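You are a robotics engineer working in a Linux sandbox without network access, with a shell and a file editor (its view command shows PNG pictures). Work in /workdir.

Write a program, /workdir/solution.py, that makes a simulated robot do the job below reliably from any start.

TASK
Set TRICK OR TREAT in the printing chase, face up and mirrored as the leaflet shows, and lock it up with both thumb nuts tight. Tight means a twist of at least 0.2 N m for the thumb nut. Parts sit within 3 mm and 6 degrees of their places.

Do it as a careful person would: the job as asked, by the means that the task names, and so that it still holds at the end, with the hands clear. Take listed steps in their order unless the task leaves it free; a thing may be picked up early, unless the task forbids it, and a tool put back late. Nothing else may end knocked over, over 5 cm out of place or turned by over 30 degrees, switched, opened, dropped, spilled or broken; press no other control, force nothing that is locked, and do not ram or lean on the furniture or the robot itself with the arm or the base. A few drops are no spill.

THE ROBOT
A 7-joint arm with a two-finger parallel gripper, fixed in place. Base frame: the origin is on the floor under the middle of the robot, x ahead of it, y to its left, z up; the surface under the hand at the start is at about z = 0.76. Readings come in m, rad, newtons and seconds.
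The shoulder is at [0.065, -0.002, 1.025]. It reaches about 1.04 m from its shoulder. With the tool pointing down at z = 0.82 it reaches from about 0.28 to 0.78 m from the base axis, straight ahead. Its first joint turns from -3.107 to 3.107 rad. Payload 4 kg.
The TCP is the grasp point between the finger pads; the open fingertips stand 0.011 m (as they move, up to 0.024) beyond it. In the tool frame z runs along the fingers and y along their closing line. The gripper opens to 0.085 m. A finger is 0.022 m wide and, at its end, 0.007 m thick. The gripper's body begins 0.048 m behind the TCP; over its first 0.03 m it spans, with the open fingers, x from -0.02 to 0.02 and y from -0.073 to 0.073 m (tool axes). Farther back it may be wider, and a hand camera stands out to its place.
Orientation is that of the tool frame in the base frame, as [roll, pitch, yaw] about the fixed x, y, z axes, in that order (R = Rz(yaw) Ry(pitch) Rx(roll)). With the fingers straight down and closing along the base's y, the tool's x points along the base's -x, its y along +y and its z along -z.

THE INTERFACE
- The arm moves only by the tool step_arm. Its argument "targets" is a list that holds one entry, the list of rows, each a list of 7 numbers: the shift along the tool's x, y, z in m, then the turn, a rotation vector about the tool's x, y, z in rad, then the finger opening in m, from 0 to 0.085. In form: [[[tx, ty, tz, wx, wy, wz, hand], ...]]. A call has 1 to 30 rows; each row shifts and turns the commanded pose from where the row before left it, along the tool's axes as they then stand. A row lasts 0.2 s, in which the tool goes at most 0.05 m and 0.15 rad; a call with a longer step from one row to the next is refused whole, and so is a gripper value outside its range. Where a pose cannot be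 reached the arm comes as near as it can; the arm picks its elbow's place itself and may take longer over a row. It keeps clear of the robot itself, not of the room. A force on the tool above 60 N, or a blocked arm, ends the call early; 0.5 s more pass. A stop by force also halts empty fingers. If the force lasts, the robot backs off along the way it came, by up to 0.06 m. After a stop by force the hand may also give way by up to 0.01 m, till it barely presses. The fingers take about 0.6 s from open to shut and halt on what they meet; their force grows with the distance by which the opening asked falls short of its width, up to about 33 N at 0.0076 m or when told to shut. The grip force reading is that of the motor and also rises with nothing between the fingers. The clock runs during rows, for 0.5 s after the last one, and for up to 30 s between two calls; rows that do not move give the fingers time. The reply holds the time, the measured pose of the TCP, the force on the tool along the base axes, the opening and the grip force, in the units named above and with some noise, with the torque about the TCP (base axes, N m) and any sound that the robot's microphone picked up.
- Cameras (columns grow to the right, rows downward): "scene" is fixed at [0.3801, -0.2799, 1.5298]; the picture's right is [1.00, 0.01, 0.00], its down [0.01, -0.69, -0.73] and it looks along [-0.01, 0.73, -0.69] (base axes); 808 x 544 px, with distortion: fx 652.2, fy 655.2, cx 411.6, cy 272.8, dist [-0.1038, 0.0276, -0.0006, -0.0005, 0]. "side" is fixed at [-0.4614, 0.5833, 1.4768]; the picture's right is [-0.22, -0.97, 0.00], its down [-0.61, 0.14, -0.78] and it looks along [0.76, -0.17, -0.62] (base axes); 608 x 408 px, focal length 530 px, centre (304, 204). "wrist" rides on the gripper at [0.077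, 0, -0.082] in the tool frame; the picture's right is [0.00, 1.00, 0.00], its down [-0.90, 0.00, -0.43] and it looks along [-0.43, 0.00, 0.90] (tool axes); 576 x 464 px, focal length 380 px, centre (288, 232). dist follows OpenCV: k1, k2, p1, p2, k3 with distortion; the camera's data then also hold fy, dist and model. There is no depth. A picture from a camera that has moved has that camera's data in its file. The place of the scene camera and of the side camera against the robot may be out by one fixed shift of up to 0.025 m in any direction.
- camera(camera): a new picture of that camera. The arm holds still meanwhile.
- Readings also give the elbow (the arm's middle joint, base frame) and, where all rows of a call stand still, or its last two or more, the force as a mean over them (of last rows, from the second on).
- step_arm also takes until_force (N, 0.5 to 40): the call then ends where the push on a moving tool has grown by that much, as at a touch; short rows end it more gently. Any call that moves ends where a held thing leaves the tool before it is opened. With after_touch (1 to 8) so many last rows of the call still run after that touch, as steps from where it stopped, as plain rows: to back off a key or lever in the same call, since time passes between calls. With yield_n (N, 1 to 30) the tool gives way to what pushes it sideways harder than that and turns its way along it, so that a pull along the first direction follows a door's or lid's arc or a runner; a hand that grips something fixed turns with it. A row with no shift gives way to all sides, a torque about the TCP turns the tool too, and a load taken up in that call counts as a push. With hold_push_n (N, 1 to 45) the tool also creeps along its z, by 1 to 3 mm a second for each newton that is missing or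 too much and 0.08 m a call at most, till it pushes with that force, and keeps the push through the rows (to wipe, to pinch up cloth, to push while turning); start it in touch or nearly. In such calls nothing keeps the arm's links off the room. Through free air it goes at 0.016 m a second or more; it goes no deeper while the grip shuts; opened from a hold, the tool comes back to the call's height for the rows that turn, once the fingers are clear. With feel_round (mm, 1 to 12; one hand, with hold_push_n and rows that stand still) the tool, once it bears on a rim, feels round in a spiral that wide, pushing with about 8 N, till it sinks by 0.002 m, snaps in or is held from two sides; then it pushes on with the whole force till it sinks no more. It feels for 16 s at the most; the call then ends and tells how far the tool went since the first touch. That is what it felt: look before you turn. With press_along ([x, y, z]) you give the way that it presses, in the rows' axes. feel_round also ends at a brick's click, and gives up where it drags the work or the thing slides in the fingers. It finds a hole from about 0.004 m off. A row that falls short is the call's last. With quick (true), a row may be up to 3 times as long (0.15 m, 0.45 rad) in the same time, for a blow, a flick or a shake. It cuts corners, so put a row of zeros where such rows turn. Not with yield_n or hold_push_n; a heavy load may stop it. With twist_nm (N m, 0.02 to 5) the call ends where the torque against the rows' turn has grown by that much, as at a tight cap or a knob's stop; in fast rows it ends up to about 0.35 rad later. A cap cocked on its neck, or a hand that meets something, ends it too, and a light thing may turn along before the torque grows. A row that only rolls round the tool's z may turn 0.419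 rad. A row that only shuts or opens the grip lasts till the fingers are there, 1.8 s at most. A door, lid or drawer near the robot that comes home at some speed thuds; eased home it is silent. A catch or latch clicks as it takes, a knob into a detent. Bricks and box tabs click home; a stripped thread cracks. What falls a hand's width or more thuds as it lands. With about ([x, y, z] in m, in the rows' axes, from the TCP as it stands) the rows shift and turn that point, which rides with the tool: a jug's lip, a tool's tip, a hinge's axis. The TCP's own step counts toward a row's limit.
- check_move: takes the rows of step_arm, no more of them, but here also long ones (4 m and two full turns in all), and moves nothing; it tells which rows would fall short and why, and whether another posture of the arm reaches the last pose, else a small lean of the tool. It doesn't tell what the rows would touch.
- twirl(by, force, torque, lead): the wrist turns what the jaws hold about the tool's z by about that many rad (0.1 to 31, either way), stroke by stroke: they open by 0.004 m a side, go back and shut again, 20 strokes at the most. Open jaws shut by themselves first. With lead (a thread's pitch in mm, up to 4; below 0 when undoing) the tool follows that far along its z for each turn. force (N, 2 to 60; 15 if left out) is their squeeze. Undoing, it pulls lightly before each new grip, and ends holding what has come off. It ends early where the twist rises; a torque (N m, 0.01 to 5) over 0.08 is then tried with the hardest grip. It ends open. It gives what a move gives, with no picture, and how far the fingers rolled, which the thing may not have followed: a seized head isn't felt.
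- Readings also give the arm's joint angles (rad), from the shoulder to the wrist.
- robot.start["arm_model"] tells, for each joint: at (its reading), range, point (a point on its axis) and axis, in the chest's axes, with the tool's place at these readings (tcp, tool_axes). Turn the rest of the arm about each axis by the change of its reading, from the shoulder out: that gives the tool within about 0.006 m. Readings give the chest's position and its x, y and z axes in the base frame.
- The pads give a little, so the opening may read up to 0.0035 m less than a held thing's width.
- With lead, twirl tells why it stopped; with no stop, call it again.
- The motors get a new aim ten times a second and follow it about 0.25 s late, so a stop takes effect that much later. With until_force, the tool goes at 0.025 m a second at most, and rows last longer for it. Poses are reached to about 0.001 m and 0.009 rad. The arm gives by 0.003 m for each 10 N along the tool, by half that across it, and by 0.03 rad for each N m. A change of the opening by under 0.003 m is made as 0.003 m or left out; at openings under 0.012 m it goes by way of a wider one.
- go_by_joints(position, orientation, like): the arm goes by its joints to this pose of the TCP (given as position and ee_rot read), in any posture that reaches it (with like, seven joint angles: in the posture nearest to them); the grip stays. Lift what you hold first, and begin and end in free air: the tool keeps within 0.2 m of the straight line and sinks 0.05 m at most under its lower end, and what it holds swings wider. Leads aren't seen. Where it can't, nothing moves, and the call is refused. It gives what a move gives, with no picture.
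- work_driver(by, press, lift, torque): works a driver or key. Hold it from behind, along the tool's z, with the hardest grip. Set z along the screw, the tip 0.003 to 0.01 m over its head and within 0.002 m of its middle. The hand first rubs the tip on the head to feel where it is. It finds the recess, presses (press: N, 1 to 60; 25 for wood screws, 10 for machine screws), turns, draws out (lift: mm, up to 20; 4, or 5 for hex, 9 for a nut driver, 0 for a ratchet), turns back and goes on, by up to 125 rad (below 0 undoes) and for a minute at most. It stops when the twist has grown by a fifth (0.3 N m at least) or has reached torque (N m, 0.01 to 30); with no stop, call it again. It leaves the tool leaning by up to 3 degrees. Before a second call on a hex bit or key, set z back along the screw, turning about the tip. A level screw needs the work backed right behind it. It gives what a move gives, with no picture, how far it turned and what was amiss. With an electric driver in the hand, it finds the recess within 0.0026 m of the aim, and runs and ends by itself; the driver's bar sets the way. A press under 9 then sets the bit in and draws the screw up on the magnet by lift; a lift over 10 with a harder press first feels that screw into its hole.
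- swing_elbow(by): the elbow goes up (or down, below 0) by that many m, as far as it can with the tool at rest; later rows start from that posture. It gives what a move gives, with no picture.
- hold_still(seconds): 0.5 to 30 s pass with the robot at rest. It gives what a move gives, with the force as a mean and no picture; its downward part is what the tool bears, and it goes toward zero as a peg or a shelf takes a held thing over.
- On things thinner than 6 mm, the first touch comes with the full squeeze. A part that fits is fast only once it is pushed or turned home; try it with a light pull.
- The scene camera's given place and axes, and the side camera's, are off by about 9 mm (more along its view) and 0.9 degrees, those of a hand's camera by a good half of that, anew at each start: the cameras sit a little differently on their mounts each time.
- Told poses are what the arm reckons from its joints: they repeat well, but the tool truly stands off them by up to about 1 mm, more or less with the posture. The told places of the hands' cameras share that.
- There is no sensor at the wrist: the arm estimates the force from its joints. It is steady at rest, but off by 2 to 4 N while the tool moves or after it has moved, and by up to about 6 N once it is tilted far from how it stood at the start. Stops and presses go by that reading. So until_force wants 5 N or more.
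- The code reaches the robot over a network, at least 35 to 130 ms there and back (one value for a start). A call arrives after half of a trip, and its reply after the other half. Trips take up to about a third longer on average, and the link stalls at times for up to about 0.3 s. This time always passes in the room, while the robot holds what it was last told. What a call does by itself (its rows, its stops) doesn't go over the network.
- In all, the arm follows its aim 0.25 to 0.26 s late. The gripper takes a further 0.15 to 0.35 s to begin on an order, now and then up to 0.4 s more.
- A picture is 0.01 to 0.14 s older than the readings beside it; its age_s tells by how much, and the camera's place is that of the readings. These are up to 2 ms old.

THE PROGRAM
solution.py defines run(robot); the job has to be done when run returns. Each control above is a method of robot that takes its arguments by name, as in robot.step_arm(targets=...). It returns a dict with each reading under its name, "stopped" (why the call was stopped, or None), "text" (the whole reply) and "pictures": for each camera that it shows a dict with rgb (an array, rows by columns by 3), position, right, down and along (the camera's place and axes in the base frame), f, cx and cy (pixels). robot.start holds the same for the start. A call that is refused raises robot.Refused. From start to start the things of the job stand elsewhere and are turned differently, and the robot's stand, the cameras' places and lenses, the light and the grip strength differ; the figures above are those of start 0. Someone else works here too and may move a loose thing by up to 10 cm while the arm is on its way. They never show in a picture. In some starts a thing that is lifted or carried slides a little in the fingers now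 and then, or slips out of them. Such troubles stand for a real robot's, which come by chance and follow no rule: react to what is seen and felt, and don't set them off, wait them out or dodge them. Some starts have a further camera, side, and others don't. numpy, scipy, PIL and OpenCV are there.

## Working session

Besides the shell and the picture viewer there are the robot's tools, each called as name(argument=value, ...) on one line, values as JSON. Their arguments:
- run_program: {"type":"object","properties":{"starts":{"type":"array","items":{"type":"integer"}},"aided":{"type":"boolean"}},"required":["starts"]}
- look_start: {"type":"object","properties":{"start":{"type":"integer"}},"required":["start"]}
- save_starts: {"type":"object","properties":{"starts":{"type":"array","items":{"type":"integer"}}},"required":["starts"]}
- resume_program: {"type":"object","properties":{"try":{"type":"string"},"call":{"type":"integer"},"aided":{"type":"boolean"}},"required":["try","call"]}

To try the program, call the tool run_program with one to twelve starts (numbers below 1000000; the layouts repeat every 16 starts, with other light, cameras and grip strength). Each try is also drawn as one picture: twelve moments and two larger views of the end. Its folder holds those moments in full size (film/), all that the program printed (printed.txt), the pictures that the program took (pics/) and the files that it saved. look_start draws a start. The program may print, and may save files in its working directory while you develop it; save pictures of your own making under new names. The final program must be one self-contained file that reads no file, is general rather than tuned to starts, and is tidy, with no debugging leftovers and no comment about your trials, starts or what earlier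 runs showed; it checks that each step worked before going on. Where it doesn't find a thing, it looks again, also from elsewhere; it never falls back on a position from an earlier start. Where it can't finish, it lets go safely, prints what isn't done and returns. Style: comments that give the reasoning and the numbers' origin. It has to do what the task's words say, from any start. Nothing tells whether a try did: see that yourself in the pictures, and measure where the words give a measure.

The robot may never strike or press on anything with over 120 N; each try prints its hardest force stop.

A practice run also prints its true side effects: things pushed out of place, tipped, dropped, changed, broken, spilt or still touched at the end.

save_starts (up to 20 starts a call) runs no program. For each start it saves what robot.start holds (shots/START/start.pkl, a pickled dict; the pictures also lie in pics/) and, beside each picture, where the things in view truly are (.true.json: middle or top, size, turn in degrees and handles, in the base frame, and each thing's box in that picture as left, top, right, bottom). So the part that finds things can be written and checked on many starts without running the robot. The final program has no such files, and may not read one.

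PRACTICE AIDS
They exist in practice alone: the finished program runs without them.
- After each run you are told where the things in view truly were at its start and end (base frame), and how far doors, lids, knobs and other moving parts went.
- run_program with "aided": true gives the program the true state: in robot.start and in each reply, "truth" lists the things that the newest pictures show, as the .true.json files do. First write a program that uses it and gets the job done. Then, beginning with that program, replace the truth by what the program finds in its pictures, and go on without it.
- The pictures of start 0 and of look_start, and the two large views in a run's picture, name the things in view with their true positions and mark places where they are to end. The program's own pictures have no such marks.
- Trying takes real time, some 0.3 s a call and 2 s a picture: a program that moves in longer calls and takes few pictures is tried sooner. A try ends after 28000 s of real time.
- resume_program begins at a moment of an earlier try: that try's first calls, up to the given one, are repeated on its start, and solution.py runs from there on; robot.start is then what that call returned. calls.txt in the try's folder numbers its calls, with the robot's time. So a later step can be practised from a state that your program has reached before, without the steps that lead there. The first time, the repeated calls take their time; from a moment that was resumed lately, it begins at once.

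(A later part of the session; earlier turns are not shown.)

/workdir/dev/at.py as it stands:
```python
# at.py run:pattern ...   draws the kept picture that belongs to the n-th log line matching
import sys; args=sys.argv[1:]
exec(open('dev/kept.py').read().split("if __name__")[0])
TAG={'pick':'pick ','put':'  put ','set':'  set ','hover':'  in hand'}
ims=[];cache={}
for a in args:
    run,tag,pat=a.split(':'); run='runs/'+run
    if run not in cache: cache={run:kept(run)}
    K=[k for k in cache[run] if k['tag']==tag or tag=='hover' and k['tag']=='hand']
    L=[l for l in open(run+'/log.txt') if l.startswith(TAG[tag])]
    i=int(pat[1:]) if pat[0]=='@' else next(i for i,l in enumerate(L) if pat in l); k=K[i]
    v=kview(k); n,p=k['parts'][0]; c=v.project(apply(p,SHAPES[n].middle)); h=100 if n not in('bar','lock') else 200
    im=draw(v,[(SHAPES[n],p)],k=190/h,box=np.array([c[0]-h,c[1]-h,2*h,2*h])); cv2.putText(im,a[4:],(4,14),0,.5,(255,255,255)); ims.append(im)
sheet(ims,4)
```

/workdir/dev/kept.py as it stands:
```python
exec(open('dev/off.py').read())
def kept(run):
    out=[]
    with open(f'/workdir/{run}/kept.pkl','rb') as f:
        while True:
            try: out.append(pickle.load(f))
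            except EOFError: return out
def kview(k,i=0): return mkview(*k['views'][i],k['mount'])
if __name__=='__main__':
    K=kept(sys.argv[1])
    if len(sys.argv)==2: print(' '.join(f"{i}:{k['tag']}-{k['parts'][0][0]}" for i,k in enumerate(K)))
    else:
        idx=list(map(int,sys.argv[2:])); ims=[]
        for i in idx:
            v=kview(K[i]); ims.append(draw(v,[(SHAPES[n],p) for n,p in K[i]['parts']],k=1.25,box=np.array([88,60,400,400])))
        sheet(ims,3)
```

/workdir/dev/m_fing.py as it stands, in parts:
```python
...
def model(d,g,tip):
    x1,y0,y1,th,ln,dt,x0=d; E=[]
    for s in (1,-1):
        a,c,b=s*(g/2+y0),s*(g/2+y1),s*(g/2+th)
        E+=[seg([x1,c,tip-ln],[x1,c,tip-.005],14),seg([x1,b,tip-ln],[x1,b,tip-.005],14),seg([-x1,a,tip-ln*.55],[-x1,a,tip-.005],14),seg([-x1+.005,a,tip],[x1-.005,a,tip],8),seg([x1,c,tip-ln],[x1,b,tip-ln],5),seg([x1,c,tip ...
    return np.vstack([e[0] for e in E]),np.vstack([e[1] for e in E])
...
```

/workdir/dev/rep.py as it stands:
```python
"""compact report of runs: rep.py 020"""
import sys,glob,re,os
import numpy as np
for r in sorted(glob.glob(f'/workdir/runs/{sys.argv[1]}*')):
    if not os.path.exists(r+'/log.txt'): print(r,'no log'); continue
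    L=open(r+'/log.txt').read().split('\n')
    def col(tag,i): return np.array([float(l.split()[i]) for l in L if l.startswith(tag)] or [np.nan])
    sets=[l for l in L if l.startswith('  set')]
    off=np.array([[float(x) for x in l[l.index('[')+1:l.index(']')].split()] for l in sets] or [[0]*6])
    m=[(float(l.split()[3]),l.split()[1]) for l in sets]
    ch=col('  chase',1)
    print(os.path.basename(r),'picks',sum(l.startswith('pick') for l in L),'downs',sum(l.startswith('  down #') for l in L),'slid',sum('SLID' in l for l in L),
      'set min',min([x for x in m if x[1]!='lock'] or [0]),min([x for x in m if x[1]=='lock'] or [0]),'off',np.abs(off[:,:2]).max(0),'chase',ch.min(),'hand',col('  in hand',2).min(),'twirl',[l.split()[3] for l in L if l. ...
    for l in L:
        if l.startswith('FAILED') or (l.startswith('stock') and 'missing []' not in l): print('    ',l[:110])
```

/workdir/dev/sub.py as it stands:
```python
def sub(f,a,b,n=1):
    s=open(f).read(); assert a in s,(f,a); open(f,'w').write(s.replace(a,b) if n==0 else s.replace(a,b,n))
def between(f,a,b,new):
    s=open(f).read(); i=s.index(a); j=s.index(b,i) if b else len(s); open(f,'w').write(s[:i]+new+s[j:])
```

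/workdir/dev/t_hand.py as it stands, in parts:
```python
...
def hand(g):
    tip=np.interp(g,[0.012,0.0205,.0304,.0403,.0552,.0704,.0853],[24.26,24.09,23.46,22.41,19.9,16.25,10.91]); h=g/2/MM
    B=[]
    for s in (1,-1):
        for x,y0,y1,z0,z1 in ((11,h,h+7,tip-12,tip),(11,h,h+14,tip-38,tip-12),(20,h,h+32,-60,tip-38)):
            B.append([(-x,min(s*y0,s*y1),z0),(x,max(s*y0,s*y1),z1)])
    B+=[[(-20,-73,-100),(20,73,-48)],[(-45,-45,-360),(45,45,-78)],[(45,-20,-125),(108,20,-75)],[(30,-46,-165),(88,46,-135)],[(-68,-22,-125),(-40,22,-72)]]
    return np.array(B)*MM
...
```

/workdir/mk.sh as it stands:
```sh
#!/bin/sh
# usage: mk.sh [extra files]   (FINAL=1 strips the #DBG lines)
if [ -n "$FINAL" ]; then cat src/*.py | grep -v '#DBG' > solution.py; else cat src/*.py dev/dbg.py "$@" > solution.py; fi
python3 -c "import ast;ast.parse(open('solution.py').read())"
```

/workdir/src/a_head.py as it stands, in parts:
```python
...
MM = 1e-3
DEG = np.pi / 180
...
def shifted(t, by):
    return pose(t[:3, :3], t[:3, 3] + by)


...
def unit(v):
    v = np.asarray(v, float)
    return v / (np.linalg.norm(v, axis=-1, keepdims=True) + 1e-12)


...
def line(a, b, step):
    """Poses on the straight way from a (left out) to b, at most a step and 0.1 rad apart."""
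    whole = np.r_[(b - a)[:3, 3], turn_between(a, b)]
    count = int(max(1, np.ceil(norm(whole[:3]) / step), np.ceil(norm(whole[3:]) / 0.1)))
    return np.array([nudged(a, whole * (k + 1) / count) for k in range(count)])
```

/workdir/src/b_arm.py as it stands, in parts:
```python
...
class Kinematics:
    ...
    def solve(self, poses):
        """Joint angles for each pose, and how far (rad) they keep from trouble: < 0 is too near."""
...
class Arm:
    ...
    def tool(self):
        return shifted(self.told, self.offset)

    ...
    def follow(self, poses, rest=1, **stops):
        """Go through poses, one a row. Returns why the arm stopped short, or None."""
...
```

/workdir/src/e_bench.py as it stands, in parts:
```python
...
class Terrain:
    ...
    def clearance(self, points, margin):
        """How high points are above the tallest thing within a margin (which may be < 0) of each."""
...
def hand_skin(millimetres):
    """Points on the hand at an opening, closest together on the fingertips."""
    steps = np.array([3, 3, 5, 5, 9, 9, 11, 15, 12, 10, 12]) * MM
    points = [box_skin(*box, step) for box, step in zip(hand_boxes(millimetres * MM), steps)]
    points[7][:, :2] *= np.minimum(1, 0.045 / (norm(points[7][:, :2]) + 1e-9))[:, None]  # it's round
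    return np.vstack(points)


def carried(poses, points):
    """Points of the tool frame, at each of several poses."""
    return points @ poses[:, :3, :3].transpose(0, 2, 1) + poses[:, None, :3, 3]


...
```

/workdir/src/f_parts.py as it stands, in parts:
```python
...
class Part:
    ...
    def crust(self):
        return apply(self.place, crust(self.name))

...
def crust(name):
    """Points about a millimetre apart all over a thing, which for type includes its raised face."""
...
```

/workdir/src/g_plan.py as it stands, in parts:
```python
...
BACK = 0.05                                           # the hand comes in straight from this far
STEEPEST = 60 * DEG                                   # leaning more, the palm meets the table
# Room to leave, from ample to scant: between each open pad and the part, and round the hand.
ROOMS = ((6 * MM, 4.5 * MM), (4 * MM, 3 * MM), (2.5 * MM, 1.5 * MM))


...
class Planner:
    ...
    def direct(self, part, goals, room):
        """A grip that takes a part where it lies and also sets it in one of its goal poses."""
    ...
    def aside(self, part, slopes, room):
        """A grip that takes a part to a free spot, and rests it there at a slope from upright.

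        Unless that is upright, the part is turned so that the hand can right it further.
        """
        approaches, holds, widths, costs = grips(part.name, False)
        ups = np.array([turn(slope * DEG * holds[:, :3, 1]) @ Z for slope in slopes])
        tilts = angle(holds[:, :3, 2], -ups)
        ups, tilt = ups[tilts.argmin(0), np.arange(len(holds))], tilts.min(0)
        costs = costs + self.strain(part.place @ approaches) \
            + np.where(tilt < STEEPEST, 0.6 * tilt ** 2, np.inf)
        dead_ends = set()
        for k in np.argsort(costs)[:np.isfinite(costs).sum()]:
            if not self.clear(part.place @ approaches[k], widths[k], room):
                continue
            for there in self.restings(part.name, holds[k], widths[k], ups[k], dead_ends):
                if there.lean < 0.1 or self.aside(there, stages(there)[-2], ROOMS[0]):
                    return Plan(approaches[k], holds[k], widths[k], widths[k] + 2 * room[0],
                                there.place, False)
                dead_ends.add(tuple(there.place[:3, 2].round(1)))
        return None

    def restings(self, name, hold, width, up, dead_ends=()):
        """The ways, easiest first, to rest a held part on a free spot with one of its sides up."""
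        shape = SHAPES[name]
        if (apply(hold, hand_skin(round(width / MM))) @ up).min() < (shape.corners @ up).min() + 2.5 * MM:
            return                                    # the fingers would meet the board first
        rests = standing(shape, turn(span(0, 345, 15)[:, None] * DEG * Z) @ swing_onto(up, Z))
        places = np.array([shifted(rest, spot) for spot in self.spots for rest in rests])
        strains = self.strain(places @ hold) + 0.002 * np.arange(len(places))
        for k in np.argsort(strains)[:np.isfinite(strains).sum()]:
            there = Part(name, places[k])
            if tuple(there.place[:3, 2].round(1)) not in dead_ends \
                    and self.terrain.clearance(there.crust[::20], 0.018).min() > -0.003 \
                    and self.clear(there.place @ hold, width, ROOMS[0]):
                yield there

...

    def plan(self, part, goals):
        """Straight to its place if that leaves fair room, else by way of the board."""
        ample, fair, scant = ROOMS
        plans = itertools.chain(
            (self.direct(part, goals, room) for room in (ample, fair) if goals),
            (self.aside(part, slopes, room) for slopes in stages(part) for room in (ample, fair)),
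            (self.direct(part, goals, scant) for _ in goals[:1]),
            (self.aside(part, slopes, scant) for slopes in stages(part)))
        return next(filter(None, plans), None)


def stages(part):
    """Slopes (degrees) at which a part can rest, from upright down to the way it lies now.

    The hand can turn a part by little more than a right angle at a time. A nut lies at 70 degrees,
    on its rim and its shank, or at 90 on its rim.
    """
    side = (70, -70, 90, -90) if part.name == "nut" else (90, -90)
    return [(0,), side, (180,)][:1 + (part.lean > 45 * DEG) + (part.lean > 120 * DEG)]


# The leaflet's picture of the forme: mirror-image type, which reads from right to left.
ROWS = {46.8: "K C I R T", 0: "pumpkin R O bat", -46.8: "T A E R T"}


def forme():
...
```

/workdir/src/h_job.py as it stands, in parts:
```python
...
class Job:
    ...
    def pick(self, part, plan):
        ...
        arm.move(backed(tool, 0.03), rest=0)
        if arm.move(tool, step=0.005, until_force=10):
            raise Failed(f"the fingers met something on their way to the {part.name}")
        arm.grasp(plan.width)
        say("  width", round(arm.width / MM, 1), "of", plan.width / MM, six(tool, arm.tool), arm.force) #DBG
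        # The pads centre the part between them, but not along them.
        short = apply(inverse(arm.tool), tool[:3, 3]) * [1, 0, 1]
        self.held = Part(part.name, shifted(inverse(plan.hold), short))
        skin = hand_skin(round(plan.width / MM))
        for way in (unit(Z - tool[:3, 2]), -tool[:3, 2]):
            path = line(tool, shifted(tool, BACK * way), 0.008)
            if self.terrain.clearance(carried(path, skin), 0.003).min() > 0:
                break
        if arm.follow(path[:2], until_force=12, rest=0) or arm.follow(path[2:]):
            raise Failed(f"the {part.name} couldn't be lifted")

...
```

```bash
cd /workdir && export OMP_NUM_THREADS=1 OPENCV_FOR_THREADS_NUM=1; cat > /tmp/e.py <<'E'
exec(open('dev/sub.py').read())
f='src/g_plan.py'
sub(f,'''# Room to leave, from ample to scant: between each open pad and the part, and round the hand.
ROOMS = ((6 * MM, 4.5 * MM), (4 * MM, 3 * MM), (2.5 * MM, 1.5 * MM))
''','''# Room to leave: between each open pad and the part, and round the hand. Stereo makes things a few
# mm too big, so there may still be a way in where the terrain shows none.
AMPLE, FAIR, SCANT, BARE = (6 * MM, 4.5 * MM), (4 * MM, 3 * MM), (2.5 * MM, 1.5 * MM), (2.5 * MM, -3 * MM)
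''')
sub(f,'self.aside(there, stages(there)[-2], ROOMS[0])','self.aside(there, stages(there)[-2], AMPLE)')
sub(f,'width, ROOMS[0])','width, AMPLE)')
between(f,'    def plan(self','# The leaflet\'s picture','''    def plan(self, part, goals):
        """Straight to its place if that leaves fair room, else by way of the board.

        A part that can only be reached at a low slant is laid on its side first.
        """
        plans = itertools.chain(
            (self.direct(part, goals, room) for room in (AMPLE, FAIR) if goals),
            (self.aside(part, slopes, room) for slopes in stages(part) for room in (AMPLE, FAIR)),
            (self.direct(part, goals, SCANT) for _ in goals[:1]),
            (self.aside(part, slopes, SCANT) for slopes in stages(part)),
            (self.aside(part, slopes, room) for room in (FAIR, SCANT, BARE) for slopes in stages(part, 2)))
        return next(filter(None, plans), None)


def stages(part, least=1):
    """Slopes (degrees) at which a part can rest, from upright down to the way it lies now.

    The hand can turn a part by little more than a right angle at a time. A nut lies at 70 degrees,
    on its rim and its shank, or at 90 on its rim.
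    """
    side = (70, -70, 90, -90) if part.name == "nut" else (90, -90)
    return [(0,), side, (180,)][:max(least, 1 + (part.lean > 45 * DEG) + (part.lean > 120 * DEG))]


''')
f='src/h_job.py'
between(f,'        skin = hand_skin(round(plan.width / MM))','        if arm.follow(path[:2]','''        skin = np.r_[hand_skin(round(plan.width / MM)), self.held.crust[::10]]
        path = min((line(tool, shifted(tool, BACK * way), 0.008)
                    for way in (unit(Z - tool[:3, 2]), -tool[:3, 2], Z)),
                   key=lambda path: np.sum(self.terrain.clearance(carried(path, skin), 0.0015) < 0)
                   + 1e6 * (arm.model.solve(path)[1].min() < -0.1))
''')
E
python3 /tmp/e.py; grep -n ROOMS src/*.py; python3 dev/t_plan.py 30 25; ./mk.sh; cp -r src bak/src_022
```

```text
30 4s C d13>12g6; I [L16 r0.77 14>30g6w14]; T [L22 r0.87 56>12g4w30] [L90 r0.61 42>48g6w30]; A [L74 r0.76 10>6g6w30] [L90 r0.61 36>54g6w30]; T [L1 r0.79 13>12g6w20];
25 6s C [L90 r0.73 6>6g6w30] [L90 r0.65 36>54g6w30]; O d4>18g6; bat [L0 r0.85 24>24g2.5w30]; R [L16 r0.77 11>24g6w22]; T [L0 r0.75 12>12g6w20]; nut [L66 r0.71 16>8g6w25] [L70 r0.65 25>48g6w25];
```

run_program(starts=[47,46,37,40,42,44,45])

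```text
start 47: the program ran to its end; ended at 1601 s after 678 calls; force stops 0; side effects: none; picture: runs/022_start47/film.png
truly, at the start (base frame, m): spacing bar middle [0.72, 0.187, 0.773], turned 119.0 degrees; spacing bar middle [0.686, 0.298, 0.773], turned 36.0 degrees; wood letter block middle [0.388, 0.597, 0.776], turned 112.0 degrees; wood letter block middle [0.331, 0.564, 0.778], turned -53.0 degrees; wood letter block middle [0.45, 0.237, 0.778], turned -38.0 degrees; wood letter block middle [0.567, 0.404, 0.778], turned 94.0 degrees; wood letter block middle [0.532, 0.457, 0.775], turned -30.0 degrees; pumpkin block middle [0.438, 0.55, 0.776], turned 63.0 degrees; wood letter block middle [0.251, 0.7, 0.778], turned 117.0 degrees; wood letter block middle [0.744, 0.242, 0.776], turned 3.0 degrees; bat block middle [0.306, 0.603, 0.778], turned -122.0 degrees; wood letter block middle [0.266, 0.448, 0.778], turned -15.0 degrees; wood letter block middle [0.189, 0.517, 0.778], turned 43.0 degrees; wood letter block middle [0.54, 0.328, 0.778], turned 179.0 degrees; wood letter block middle [0.474, 0.512, 0.776], turned -53.0 degrees; wood letter block middle [0.304, 0.338, 0.776], turned 128.0 degrees
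truly, at the end (base frame, m): spacing bar middle [0.428, 0.42, 0.78], turned -45.0 degrees; spacing bar middle [0.395, 0.386, 0.78], turned -45.0 degrees; wood letter block middle [0.418, 0.463, 0.788], turned -45.0 degrees; wood letter block middle [0.433, 0.448, 0.788], turned -45.0 degrees; wood letter block middle [0.444, 0.436, 0.788], turned 135.0 degrees; wood letter block middle [0.401, 0.413, 0.788], turned -45.0 degrees; wood letter block middle [0.406, 0.342, 0.788], turned -45.0 degrees; pumpkin block middle [0.385, 0.43, 0.788], turned -45.0 degrees; wood letter block middle [0.457, 0.424, 0.788], turned -45.0 degrees; wood letter block middle [0.418, 0.397, 0.788], turned 135.0 degrees; bat block middle [0.436, 0.379, 0.788], turned -45.0 degrees; wood letter block middle [0.472, 0.408, 0.788], turned -45.0 degrees; wood letter block middle [0.364, 0.384, 0.788], turned -45.0 degrees; wood letter block middle [0.378, 0.371, 0.788], turned -45.0 degrees; wood letter block middle [0.391, 0.357, 0.788], turned -45.0 degrees; wood letter block middle [0.35, 0.398, 0.788], turned -45.0 degrees
The forme is set and locked up.

start 46: the program ran to its end; ended at 1936 s after 812 calls; force stops 0; side effects: none; picture: runs/022_start46/film.png
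truly, at the start (base frame, m): spacing bar middle [0.628, 0.204, 0.772], turned 17.0 degrees; spacing bar middle [0.425, 0.301, 0.773], turned -40.0 degrees; wood letter block middle [0.37, 0.366, 0.778], turned 66.0 degrees; wood letter block middle [0.12, 0.75, 0.778], turned -77.0 degrees; wood letter block middle [0.404, 0.658, 0.775], turned -49.0 degrees; wood letter block middle [0.533, 0.375, 0.778], turned 10.0 degrees; wood letter block middle [0.224, 0.844, 0.774], turned -154.0 degrees; pumpkin block middle [0.621, 0.357, 0.778], turned -70.0 degrees; wood letter block middle [0.171, 0.665, 0.778], turned -96.0 degrees; wood letter block middle [0.686, 0.349, 0.778], turned -20.0 degrees; bat block middle [0.246, 0.539, 0.778], turned 156.0 degrees; wood letter block middle [0.286, 0.735, 0.778], turned -5.0 degrees; wood letter block middle [0.562, 0.512, 0.773], turned -146.0 degrees; wood letter block middle [0.713, 0.268, 0.772], turned 75.0 degrees; wood letter block middle [0.109, 0.648, 0.778], turned 67.0 degrees; wood letter block middle [0.438, 0.405, 0.778], turned 151.0 degrees
truly, at the end (base frame, m): spacing bar middle [0.358, 0.493, 0.78], turned -45.0 degrees; spacing bar middle [0.391, 0.526, 0.78], turned 135.0 degrees; wood letter block middle [0.381, 0.569, 0.788], turned -45.0 degrees; wood letter block middle [0.396, 0.554, 0.788], turned -45.0 degrees; wood letter block middle [0.408, 0.542, 0.788], turned 135.0 degrees; wood letter block middle [0.354, 0.463, 0.788], turned -45.0 degrees; wood letter block middle [0.369, 0.449, 0.788], turned -46.0 degrees; pumpkin block middle [0.348, 0.536, 0.788], turned -45.0 degrees; wood letter block middle [0.364, 0.519, 0.788], turned -45.0 degrees; wood letter block middle [0.38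, 0.503, 0.788], turned 135.0 degrees; bat block middle [0.399, 0.485, 0.788], turned -45.0 degrees; wood letter block middle [0.313, 0.505, 0.788], turned -45.0 degrees; wood letter block middle [0.327, 0.49, 0.788], turned -45.0 degrees; wood letter block middle [0.34, 0.477, 0.788], turned -45.0 degrees; wood letter block middle [0.42, 0.529, 0.788], turned -45.0 degrees; wood letter block middle [0.435, 0.514, 0.788], turned -45.0 degrees
Trying again: the fingers shut to 20 mm, not 30.
The forme is set and locked up.

start 37: the program ran to its end; ended at 1630 s after 695 calls; force stops 0; side effects: none; picture: runs/022_start37/film.png
truly, at the start (base frame, m): spacing bar middle [0.62, -0.346, 0.773], turned -94.0 degrees; spacing bar middle [0.688, -0.326, 0.773], turned -58.0 degrees; wood letter block middle [0.517, 0.148, 0.778], turned 160.0 degrees; wood letter block middle [0.61, 0.234, 0.778], turned -92.0 degrees; wood letter block middle [0.455, 0.078, 0.776], turned -131.0 degrees; wood letter block middle [0.534, -0.432, 0.772], turned -50.0 degrees; wood letter block middle [0.697, 0.126, 0.776], turned -73.0 degrees; pumpkin block middle [0.623, -0.232, 0.778], turned 63.0 degrees; wood letter block middle [0.506, 0.094, 0.778], turned 106.0 degrees; wood letter block middle [0.544, -0.378, 0.778], turned -162.0 degrees; bat block middle [0.526, 0.403, 0.772], turned -6.0 degrees; wood letter block middle [0.679, 0.326, 0.778], turned -80.0 degrees; wood letter block middle [0.709, 0.286, 0.772], turned 69.0 degrees; wood letter block middle [0.633, -0.115, 0.778], turned 103.0 degrees; wood letter block middle [0.701, 0.398, 0.772], turned 148.0 degrees; wood letter block middle [0.481, -0.12, 0.778], turned -74.0 degrees
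truly, at the end (base frame, m): spacing bar middle [0.599, -0.005, 0.78], turned 90.0 degrees; spacing bar middle [0.552, -0.005, 0.78], turned 90.0 degrees; wood letter block middle [0.622, 0.033, 0.788], turned -90.0 degrees; wood letter block middle [0.622, 0.012, 0.788], turned -90.0 degrees; wood letter block middle [0.622, -0.005, 0.788], turned 90.0 degrees; wood letter block middle [0.622, -0.023, 0.788], turned -90.0 degrees; wood letter block middle [0.529, -0.044, 0.788], turned -90.0 degrees; pumpkin block middle [0.575, 0.033, 0.788], turned -90.0 degrees; wood letter block middle [0.576, 0.009, 0.788], turned -90.0 degrees; wood letter block middle [0.576, -0.013, 0.788], turned 90.0 degrees; bat block middle [0.576, -0.039, 0.788], turned -90.0 degrees; wood letter block middle [0.528, 0.035, 0.788], turned -90.0 degrees; wood letter block middle [0.529, 0.015, 0.788], turned -90.0 degrees; wood letter block middle [0.529, -0.004, 0.788], turned -90.0 degrees; wood letter block middle [0.529, -0.023, 0.788], turned -90.0 degrees; wood letter block middle [0.622, -0.044, 0.788], turned -90.0 degrees
Trying again: the fingers shut to 20 mm, not 30.
The forme is set and locked up.

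start 40: the program ran to its end; ended at 1665 s after 717 calls; force stops 0; side effects: none; picture: runs/022_start40/film.png
truly, at the start (base frame, m): spacing bar middle [0.58, -0.15, 0.773], turned -90.0 degrees; spacing bar middle [0.656, -0.197, 0.773], turned -151.0 degrees; wood letter block middle [0.703, 0.322, 0.775], turned -126.0 degrees; wood letter block middle [0.52, 0.318, 0.778], turned 3.0 degrees; wood letter block middle [0.703, 0.451, 0.772], turned 20.0 degrees; wood letter block middle [0.577, -0.058, 0.778], turned 67.0 degrees; wood letter block middle [0.702, 0.143, 0.775], turned -94.0 degrees; pumpkin block middle [0.684, -0.129, 0.778], turned -82.0 degrees; wood letter block middle [0.571, 0.328, 0.778], turned 74.0 degrees; wood letter block middle [0.562, -0.238, 0.778], turned -143.0 degrees; bat block middle [0.697, 0.065, 0.776], turned -100.0 degrees; wood letter block middle [0.622, 0.379, 0.778], turned -42.0 degrees; wood letter block middle [0.474, 0.307, 0.778], turned 118.0 degrees; wood letter block middle [0.462, -0.151, 0.778], turned -160.0 degrees; wood letter block middle [0.609, 0.541, 0.772], turned -35.0 degrees; wood letter block middle [0.544, -0.116, 0.778], turned -26.0 degrees
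truly, at the end (base frame, m): spacing bar middle [0.598, 0.144, 0.78], turned 89.0 degrees; spacing bar middle [0.552, 0.144, 0.78], turned 89.0 degrees; wood letter block middle [0.622, 0.181, 0.788], turned -91.0 degrees; wood letter block middle [0.622, 0.16, 0.788], turned -91.0 degrees; wood letter block middle [0.622, 0.143, 0.788], turned -91.0 degrees; wood letter block middle [0.575, 0.158, 0.788], turned -91.0 degrees; wood letter block middle [0.528, 0.105, 0.788], turned -91.0 degrees; pumpkin block middle [0.576, 0.181, 0.788], turned -91.0 degrees; wood letter block middle [0.622, 0.125, 0.788], turned -91.0 degrees; wood letter block middle [0.575, 0.135, 0.788], turned 89.0 degrees; bat block middle [0.574, 0.109, 0.788], turned -91.0 degrees; wood letter block middle [0.528, 0.184, 0.788], turned -91.0 degrees; wood letter block middle [0.528, 0.164, 0.788], turned -91.0 degrees; wood letter block middle [0.528, 0.145, 0.788], turned -91.0 degrees; wood letter block middle [0.527, 0.126, 0.788], turned -91.0 degrees; wood letter block middle [0.621, 0.104, 0.788], turned -91.0 degrees
The forme is set and locked up.

start 42: the program ran to its end; ended at 1653 s after 711 calls; force stops 0; side effects: none; picture: runs/022_start42/film.png
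truly, at the start (base frame, m): spacing bar middle [0.391, 0.311, 0.773], turned 28.0 degrees; spacing bar middle [0.532, 0.352, 0.773], turned -58.0 degrees; wood letter block middle [0.265, 0.376, 0.776], turned 125.0 degrees; wood letter block middle [0.203, 0.566, 0.778], turned 11.0 degrees; wood letter block middle [0.215, 0.677, 0.778], turned 113.0 degrees; wood letter block middle [0.635, 0.367, 0.772], turned -170.0 degrees; wood letter block middle [0.424, 0.593, 0.77], turned -134.0 degrees; pumpkin block middle [0.595, 0.214, 0.772], turned 42.0 degrees; wood letter block middle [0.042, 0.804, 0.772], turned -10.0 degrees; wood letter block middle [0.496, 0.436, 0.778], turned -68.0 degrees; bat block middle [0.229, 0.756, 0.776], turned -84.0 degrees; wood letter block middle [0.187, 0.467, 0.778], turned 113.0 degrees; wood letter block middle [0.098, 0.648, 0.778], turned -104.0 degrees; wood letter block middle [0.505, 0.312, 0.778], turned -110.0 degrees; wood letter block middle [0.043, 0.634, 0.778], turned 126.0 degrees; wood letter block middle [0.456, 0.212, 0.778], turned 56.0 degrees
truly, at the end (base frame, m): spacing bar middle [0.288, 0.491, 0.78], turned -45.0 degrees; spacing bar middle [0.321, 0.524, 0.78], turned 135.0 degrees; wood letter block middle [0.311, 0.568, 0.788], turned -45.0 degrees; wood letter block middle [0.326, 0.553, 0.788], turned -45.0 degrees; wood letter block middle [0.338, 0.541, 0.788], turned 135.0 degrees; wood letter block middle [0.351, 0.528, 0.788], turned -45.0 degrees; wood letter block middle [0.299, 0.447, 0.788], turned -45.0 degrees; pumpkin block middle [0.279, 0.535, 0.788], turned -45.0 degrees; wood letter block middle [0.284, 0.462, 0.788], turned -45.0 degrees; wood letter block middle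 [0.311, 0.502, 0.788], turned 135.0 degrees; bat block middle [0.329, 0.484, 0.788], turned -45.0 degrees; wood letter block middle [0.244, 0.503, 0.788], turned -45.0 degrees; wood letter block middle [0.258, 0.488, 0.788], turned -45.0 degrees; wood letter block middle [0.271, 0.475, 0.788], turned -45.0 degrees; wood letter block middle [0.295, 0.518, 0.788], turned -45.0 degrees; wood letter block middle [0.365, 0.513, 0.788], turned -45.0 degrees
The forme is set and locked up.

start 44: the program ran to its end; ended at 2172 s after 995 calls; force stops 0; side effects: none; picture: runs/022_start44/film.png
truly, at the start (base frame, m): spacing bar middle [0.467, -0.056, 0.773], turned -63.0 degrees; spacing bar middle [0.597, -0.121, 0.773], turned 48.0 degrees; wood letter block middle [0.652, 0.263, 0.775], turned 74.0 degrees; wood letter block middle [0.452, 0.399, 0.778], turned -131.0 degrees; wood letter block middle [0.478, 0.339, 0.778], turned -93.0 degrees; wood letter block middle [0.584, 0.041, 0.778], turned 75.0 degrees; wood letter block middle [0.51, 0.294, 0.778], turned 22.0 degrees; pumpkin block middle [0.45, 0.068, 0.778], turned -167.0 degrees; wood letter block middle [0.405, 0.502, 0.777], turned -76.0 degrees; wood letter block middle [0.628, -0.244, 0.772], turned -90.0 degrees; bat block middle [0.656, 0.391, 0.775], turned -83.0 degrees; wood letter block middle [0.626, 0.501, 0.778], turned -100.0 degrees; wood letter block middle [0.541, 0.41, 0.778], turned -155.0 degrees; wood letter block middle [0.412, -0.151, 0.778], turned -142.0 degrees; wood letter block middle [0.553, 0.586, 0.772], turned 93.0 degrees; wood letter block middle [0.663, -0.042, 0.77], turned 167.0 degrees
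truly, at the end (base frame, m): spacing bar middle [0.548, 0.194, 0.78], turned 90.0 degrees; spacing bar middle [0.502, 0.194, 0.78], turned -90.0 degrees; wood letter block middle [0.572, 0.232, 0.788], turned -90.0 degrees; wood letter block middle [0.572, 0.21, 0.788], turned -90.0 degrees; wood letter block middle [0.571, 0.194, 0.788], turned 90.0 degrees; wood letter block middle [0.525, 0.208, 0.788], turned -90.0 degrees; wood letter block middle [0.571, 0.155, 0.788], turned -90.0 degrees; pumpkin block middle [0.525, 0.231, 0.788], turned -90.0 degrees; wood letter block middle [0.478, 0.176, 0.788], turned -91.0 degrees; wood letter block middle [0.525, 0.185, 0.788], turned 90.0 degrees; bat block middle [0.525, 0.159, 0.788], turned -90.0 degrees; wood letter block middle [0.478, 0.234, 0.788], turned -90.0 degrees; wood letter block middle [0.478, 0.214, 0.788], turned -90.0 degrees; wood letter block middle [0.478, 0.195, 0.788], turned -90.0 degrees; wood letter block middle [0.572, 0.176, 0.788], turned -90.0 degrees; wood letter block middle [0.478, 0.155, 0.788], turned -90.0 degrees
Trying again: the bat has slid too far in the fingers.
Trying again: the bat has slid too far in the fingers.
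Trying again: the part slipped out of the fingers.
Trying again: the part slipped out of the fingers.
Trying again: the part slipped out of the fingers.
Trying again: the part slipped out of the fingers.
The forme is set and locked up.

start 45: the program ran to its end; ended at 1634 s after 701 calls; force stops 0; side effects: none; picture: runs/022_start45/film.png
truly, at the start (base frame, m): spacing bar middle [0.588, 0.146, 0.772], turned 122.0 degrees; spacing bar middle [0.685, 0.271, 0.773], turned -9.0 degrees; wood letter block middle [0.261, 0.555, 0.778], turned 95.0 degrees; wood letter block middle [0.466, 0.494, 0.778], turned 72.0 degrees; wood letter block middle [0.309, 0.663, 0.778], turned 37.0 degrees; wood letter block middle [0.515, 0.45, 0.778], turned -43.0 degrees; wood letter block middle [0.455, 0.558, 0.77], turned 49.0 degrees; pumpkin block middle [0.482, 0.348, 0.778], turned -3.0 degrees; wood letter block middle [0.148, 0.587, 0.778], turned -12.0 degrees; wood letter block middle [0.441, 0.276, 0.778], turned 27.0 degrees; bat block middle [0.309, 0.6, 0.778], turned -45.0 degrees; wood letter block middle [0.156, 0.831, 0.772], turned -176.0 degrees; wood letter block middle [0.212, 0.446, 0.778], turned -120.0 degrees; wood letter block middle [0.581, 0.415, 0.772], turned -108.0 degrees; wood letter block middle [0.073, 0.602, 0.778], turned 8.0 degrees; wood letter block middle [0.412, 0.571, 0.776], turned 143.0 degrees
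truly, at the end (base frame, m): spacing bar middle [0.356, 0.49, 0.78], turned -45.0 degrees; spacing bar middle [0.323, 0.458, 0.78], turned 135.0 degrees; wood letter block middle [0.346, 0.534, 0.788], turned -45.0 degrees; wood letter block middle [0.361, 0.518, 0.788], turned -45.0 degrees; wood letter block middle [0.373, 0.507, 0.788], turned 135.0 degrees; wood letter block middle [0.319, 0.428, 0.788], turned -45.0 degrees; wood letter block middle [0.334, 0.413, 0.788], turned -45.0 degrees; pumpkin block middle [0.313, 0.5, 0.788], turned -45.0 degrees; wood letter block middle [0.386, 0.494, 0.788], turned -45.0 degrees; wood letter block middle [0.346, 0.468, 0.788], turned -45.0 degrees; bat block middle [0.364, 0.449, 0.788], turned -45.0 degrees; wood letter block middle [0.401, 0.479, 0.788], turned -45.0 degrees; wood letter block middle [0.293, 0.455, 0.788], turned -45.0 degrees; wood letter block middle [0.306, 0.442, 0.788], turned -45.0 degrees; wood letter block middle [0.33, 0.484, 0.788], turned -45.0 degrees; wood letter block middle [0.279, 0.47, 0.788], turned -45.0 degrees
Trying again: the nut isn't lying as it was.
The forme is set and locked up.
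```

```bash
cd /workdir; python3 dev/rep.py 022; grep -n -A16 "pick bat" runs/022_start44/log.txt | grep -v "stop step" | cut -c1-150 | head -60; grep -B2 -A3 "FAILED" runs/022_start45/log.txt | cut -c1-150; for r in runs/022*; do grep -A14 "pick lock.*last True" $r/log.txt | grep "down #\|home\|set lock" | cut -c1-90; done
```

```text
022_start37 picks 23 downs 19 slid 2 set min (0.7, 'E') (0.55, 'lock') off [0.89 0.71] chase 0.52 hand 0.38 twirl ['38.0', '37.72'] ['0.017', '0.017']
     FAILED the fingers shut to 20 mm, not 30 #122 t=241
022_start40 picks 24 downs 20 slid 1 set min (0.63, 'nut') (0.64, 'lock') off [0.91 0.75] chase 0.63 hand 0.55 twirl ['37.94', '37.84'] ['0.017', '0.017']
022_start42 picks 24 downs 20 slid 1 set min (0.74, 'bar') (0.64, 'lock') off [1.92 0.88] chase 0.53 hand 0.6 twirl ['38.07', '37.79'] ['0.017', '0.017']
022_start44 picks 33 downs 19 slid 3 set min (0.64, 'O') (0.56, 'lock') off [1.18 0.83] chase 0.61 hand 0.42 twirl ['38.21', '38.21'] ['0.017', '0.279']
     FAILED the bat has slid too far in the fingers #384 t=688
     FAILED the bat has slid too far in the fingers #418 t=750
     FAILED the part slipped out of the fingers #492 t=877
     FAILED the part slipped out of the fingers #802 t=1630
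     FAILED the part slipped out of the fingers #828 t=1679
     FAILED the part slipped out of the fingers #862 t=1744
022_start45 picks 24 downs 20 slid 3 set min (0.67, 'bar') (0.57, 'lock') off [1.04 0.97] chase 0.53 hand 0.47 twirl ['38.1', '38.14'] ['0.506', '0.035']
     FAILED the nut isn't lying as it was #625 t=1315
022_start46 picks 27 downs 20 slid 2 set min (0.72, 'O') (0.6, 'lock') off [1.14 0.76] chase 0.62 hand 0.57 twirl ['37.89', '37.79'] ['0.017', '0.279']
     FAILED the fingers shut to 20 mm, not 30 #114 t=222
022_start47 picks 23 downs 21 slid 0 set min (0.72, 'O') (0.48, 'lock') off [0.98 0.69] chase 0.58 hand 0.42 twirl ['38.15', '38.01'] ['0.017', '0.017']
152:pick bat lean 13 last False tilt 5 t=613 #342 seen bat 0.84 [ 1.12  0.42  0.16 -0.01 -0.   -0.24]
153-  width 29.3 of 29.000000000000007 [-0.36  0.18  0.1   0.04  0.22 -0.3 ] [ 2.  -0.5 -1.3]
154-  in hand 0.58 [ 0.33 -0.03  0.02 -0.02  0.05  0.09] or 0.58 [ 0.33 -0.03  0.02 -0.02  0.05  0.09]
156-  down [ 0.38 -0.8   0.99 -0.05 -0.09 -0.02] [-0.3  0.7 -1.3]
157--- done 10 #359
158-close: [('bat', 0.77, 0, array([-83., -49.,   2.]))] 4 #371 t=670
159:pick bat lean 0 last True tilt 1 t=672 #373 seen bat 0.84 [ 0.38 -0.25 -0.06  0.02 -0.02 -1.05]
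160-  width 30.0 of 30.0 [ 0.35 -0.39  0.15  0.11 -0.19  0.04] [ 1.6 -0.1 -2.1]
161-  in hand 0.65 [-0.42 -0.13 -0.   -0.03  0.08  0.03] or 0.65 [-0.42 -0.13 -0.   -0.03  0.08  0.03]
162-  chase 0.73 [ 0.01 -0.19 -0.    0.    0.    0.06]
163-  part [ 0.05 -0.69 38.87 -0.02  0.1   0.07] room 2.1
164-   resync [-0.19  0.34 -1.63  0.19  0.06  0.11]
165-  in hand 0.42 [ 0.08 -0.03 -0.   -0.    0.03  0.11] or 0.42 [ 0.08 -0.03 -0.   -0.    0.03  0.11]
166-  chase 0.71 [ 0.18  0.4  -0.    0.    0.    0.08]
167-  part [-0.54 -0.26 15.84 -0.02  0.15 -0.09] room 2.1
168-FAILED the bat has slid too far in the fingers #384 t=688
169-  in hand 0.75 [-0.15 -0.07  0.01 -0.03  0.04  0.04] or 0.75 [-0.15 -0.07  0.01 -0.03  0.04  0.04]
170-  down [ 0.44  0.17  0.85 -0.02 -0.14 -0.38] [-1.5 -1.8  2.6]
171-close: [('bat', 0.81, 0, array([-86., -50.,   1.]))] 4 #403 t=728
172:pick bat lean 0 last True tilt 0 t=733 #406 seen bat 0.83 [ 0.44 -0.07 -0.05  0.02 -0.01 -0.04]
173-  width 30.0 of 30.0 [-0.35  0.01 -0.32 -0.13  0.03 -0.01] [ 1.5 -0.4 -0.6]
174-  in hand 0.58 [-0.   -0.09 -0.   -0.05  0.08  0.14] or 0.58 [-0.   -0.09 -0.   -0.05  0.08  0.14]
175-  chase 0.74 [-0.05 -0.27  0.   -0.   -0.   -0.11]
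176-  part [-0.13 -0.02 39.9   0.05  0.02  0.01] room 2.5
177-  in hand 0.45 [-0.04 -0.02 -0.01 -0.03  0.03  0.07] or 0.45 [-0.04 -0.02 -0.01 -0.03  0.03  0.07]
178-  chase 0.73 [ 0.26 -0.01 -0.   -0.   -0.   -0.  ]
179-  part [-0.3  -0.21 17.25  0.08  0.02 -0.03] room 2.5
180-FAILED the bat has slid too far in the fingers #418 t=750
181-  in hand 0.72 [-0.   -0.03  0.01 -0.03  0.02 -0.02] or 0.72 [-0.   -0.03  0.01 -0.03  0.02 -0.02]
183-  down [ 0.82 -0.07  0.84  0.14  0.01  0.18] [ 0.2 -0.4  0.4]
184-close: [('bat', 0.79, 0, array([-86., -49.,   1.]))] 4 #439 t=793
185:pick bat lean 0 last True tilt 0 t=800 #443 seen bat 0.84 [ 0.22 -0.04 -0.01  0.01 -0.02 -0.26]
186-  width 30.0 of 30.0 [-0.23 -0.42 -0.22 -0.31  0.03  0.11] [ 1.4 -1.5 -0.5]
187-  in hand 0.53 [-0.42 -0.13 -0.   -0.05  0.05  0.11] or 0.53 [-0.42 -0.13 -0.   -0.05  0.05  0.11]
188-  chase 0.73 [-0.24  0.12 -0.    0.    0.    0.  ]
189-  part [ 0.92 -0.19 39.66  0.11  0.03  0.  ] room 2.4
190-  in hand 0.61 [-0.03 -0.01 -0.   -0.01  0.04  0.12] or 0.61 [-0.03 -0.01 -0.   -0.01  0.04  0.12]
191-  chase 0.71 [ 0.12 -0.05 -0.    0.    0.    0.05]
192-  part [-0.29  0.13 17.81  0.09  0.04 -0.14] room 2.4
193-  down #456 [-0.44  0.38 -1.09  0.08  0.04 -0.11] [ 1.1  0.  -0.4]
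194-  home [-0.44  0.38 -1.09  0.08  0.04 -0.11] [ 1.1  0.  -0.4]
195-  slid [ 0.86  0.59 -0.18  0.08 -0.07 -0.22] [ 0.4 -3.3  0.5]
196-  chase 0.75 [-0.12  0.06 -0.   -0.   -0.   -0.11]
197-  set bat bat 0.84 [ 0.56  0.34  0.05  0.   -0.02 -0.06]
198--- done 11 #462
199-pick T lean 1 last True tilt 11 t=832 #464 seen T 0.93 [0.21 0.19 0.01 0.05 0.   0.12]
200-  width 30.0 of 30.0 [ 0.25 -0.05 -0.9   0.12  0.04  0.07] [-1.2  1.  -1.3]
201-  in hand 0.58 [-0.55  0.05 -0.01  0.03  0.04 -0.12] or 0.58 [-0.55  0.05 -0.01  0.03  0.04 -0.12]
-- done 18 #619
pick nut lean 2 last True tilt 3 t=1315 #625 seen nut -0.37 [ 0.82  1.74  0.01 -0.    0.01  0.01]
FAILED the nut isn't lying as it was #625 t=1315
close: [] 4 #640 t=1340
stock: missing [] [('nut', 0.79, 0)]
pick nut lean 0 last True tilt 0 t=1375 #660 seen nut 0.79 [-0.28  0.25  0.06 -0.01  0.01  0.52]
  down #621 [ 0.1   0.33  0.15  0.07 -0.21  0.27] [ 0.2 -0.9  0.5]
  home [ 0.1   0.33  0.15  0.07 -0.21  0.27] [ 0.2 -0.9  0.5]
  set lock lock 0.55 [ 0.36  0.52  0.01  0.01 -0.   -0.14]
  down #639 [ 0.14  0.36 -0.27 -0.43  0.06  0.08] [-0.7 -0.3  1.4]
  home [ 0.14  0.36 -0.27 -0.43  0.06  0.08] [-0.7 -0.3  1.4]
  set lock lock 0.66 [-0.07 -0.06 -0.09 -0.01 -0.01  0.26]
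  down #631 [-0.28  0.74 -0.25 -0.24 -0.22 -0.1 ] [ 1.1 -0.5  0.9]
  home [-0.28  0.74 -0.25 -0.24 -0.22 -0.1 ] [ 1.1 -0.5  0.9]
  set lock lock 0.73 [ 0.1   0.54 -0.29 -0.02 -0.03 -0.24]
  down #755 [ 0.2   0.4  -0.8  -0.24  0.03 -0.18] [ 2.8 -0.5  1.7]
  home [ 0.2   0.4  -0.8  -0.24  0.03 -0.18] [ 2.8 -0.5  1.7]
  set lock lock 0.56 [ 0.13  0.07 -0.09 -0.01 -0.02 -0.07]
  down #584 [ 0.21  0.09 -0.51 -0.09  0.2  -0.07] [-0.7  0.   4.6]
  home [ 0.21  0.09 -0.51 -0.09  0.2  -0.07] [-0.7  0.   4.6]
  set lock lock 0.74 [ 0.31 -0.07 -0.23  0.01  0.02 -0.27]
  down #733 [-0.19  0.11 10.23 -0.13 -0.23  0.23] [ 1.3 -1.7  1.8]
  home [-0.35  0.05 -1.87 -0.25 -0.17  0.23] [ 1. -1.  2.]
  set lock lock 0.67 [ 0.26  0.59 -0.17 -0.   -0.03 -0.26]
  down #600 [ 0.07  0.26 -0.03  0.07  0.23  0.14] [0.8 0.2 2.6]
  home [ 0.07  0.26 -0.03  0.07  0.23  0.14] [0.8 0.2 2.6]
  set lock lock 0.48 [-0.37  0.36 -0.09  0.01  0.02 -0.17]
```

```bash
cd /workdir && export OMP_NUM_THREADS=1 OPENCV_FOR_THREADS_NUM=1; rm -f view/a.png; python3 dev/at.py "022_start44:hover:0.65 [-0.42" "022_start44:hover:0.42 [ 0.08" "022_start44:hover:0.75 [-0.15" "022_start44:hover:0.45 [-0.04" "022_start37:hover:in hand 0.38" "022_start45:hover:in hand 0.47" "022_start47:hover:in hand 0.42"; grep -h "twirl #\|snug\|on stud" runs/022_start4[56]/log.txt | cut -c1-220; grep -h SLID -B1 runs/022*/log.txt | grep hand | cut -c1-140
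```

```text
  twirl #608 0.3 2.5 None
  on stud 0.85 [-0.19 -0.59  5.64 -1.07  0.09  0.  ]
  twirl #610 0.3 16.49 None
  on stud 0.8 [-0.05 -0.37  3.45 -0.3  -0.28  0.  ]
  twirl #612 0.3 30.46 None
  on stud 0.83 [-0.02 -0.45  1.1   0.4  -0.11  0.  ]
  twirl #614 0.3 38.1 the twist at the wrist rose to the torque asked for
  snug 0.506 None
  twirl #681 0.3 2.5 None
  on stud 0.86 [ 0.02 -0.19  5.47  0.98  0.61 -0.  ]
  twirl #683 0.3 16.49 None
  on stud 0.82 [-0.19  0.27  3.44 -0.2  -0.04  0.  ]
  twirl #685 0.3 30.49 None
  on stud 0.84 [-0.05  0.08  1.16  0.09  0.11 -0.  ]
  twirl #687 0.3 38.14 the twist at the wrist rose to the torque asked for
  snug 0.035 the twist at the wrist rose to the torque asked for
  twirl #760 0.3 2.5 None
  on stud 0.87 [-0.12 -0.27  5.63 -0.63  0.53 -0.  ]
  twirl #762 0.3 16.49 None
  on stud 0.87 [ 0.6  -0.41  3.32  0.24  0.41 -0.  ]
  twirl #764 0.3 29.76 None
  on stud 0.9 [-0.2  -0.35  1.18  0.27  0.17 -0.  ]
  twirl #766 0.3 37.89 the twist at the wrist rose to the torque asked for
  snug 0.017 the twist at the wrist rose to the torque asked for
  twirl #793 0.3 2.5 None
  on stud 0.86 [-1.1   0.07  5.48 -0.23  0.34 -0.  ]
  twirl #795 0.3 16.49 None
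  on stud 0.81 [-0.81  0.37  3.54  0.34  0.71 -0.  ]
  twirl #797 0.3 29.93 None
  on stud 0.85 [-0.69  0.1   1.13  0.1   0.08 -0.  ]
  twirl #799 0.3 37.79 the twist at the wrist rose to the torque asked for
  snug 0.279 the twist at the wrist rose to the torque asked for
  in hand 0.57 [ 0.69  0.46  0.01  0.08  0.01 -0.16] or 0.82 [-0.5  -0.02  5.47  0.19  0.12 -0.11]
  in hand 0.72 [ 0.17 -0.03  0.01 -0.02 -0.02  0.  ] or 0.89 [-1.9  -0.08  2.2   0.07 -1.12 -0.  ]
  in hand 0.67 [-0.37  0.04  0.01 -0.01  0.06  0.01] or 0.78 [-0.86 -0.02  0.94  0.08  1.63 -0.08]
  in hand 0.84 [-0.17  0.09 -0.   -0.02 -0.01  0.15] or 0.95 [-1.15 -0.01  1.83 -0.05  0.11  0.09]
  in hand 0.55 [ 1.63  0.24  0.01  0.03  0.   -0.7 ] or 0.78 [-0.26  0.    7.45 -0.01 -0.1  -0.01]
  in hand 0.7 [ 0.07  0.05  0.01 -0.02 -0.01  0.  ] or 0.85 [-1.05 -0.09  1.51 -0.21 -1.83 -0.01]
  in hand 0.78 [ 0.26 -0.   -0.    0.   -0.02  0.  ] or 0.96 [ 1.83  0.03 -1.14  0.    3.05  0.01]
  in hand 0.55 [-0.67  0.05 -0.   -0.01  0.03 -0.03] or 0.68 [ 0.42 -0.05  0.17  0.11  2.79 -0.12]
  in hand 0.79 [ 0.18 -0.12 -0.    0.01  0.   -0.09] or 0.92 [-1.86  0.04  1.93 -0.01 -4.68  0.04]
  in hand 0.71 [ 0.23  0.    0.01  0.02 -0.03  0.  ] or 0.84 [-1.02 -0.04  1.81  0.08 -0.77  0.  ]
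  in hand 0.62 [-0.95  0.02 -0.01 -0.01  0.01 -0.06] or 0.76 [-2.69  0.67  2.56  0.02  0.4   0.09]
  in hand 0.81 [-0.16  0.02  0.   -0.   -0.01 -0.04] or 0.94 [-1.   -0.02 -0.7   0.04 -3.44 -0.07]
```

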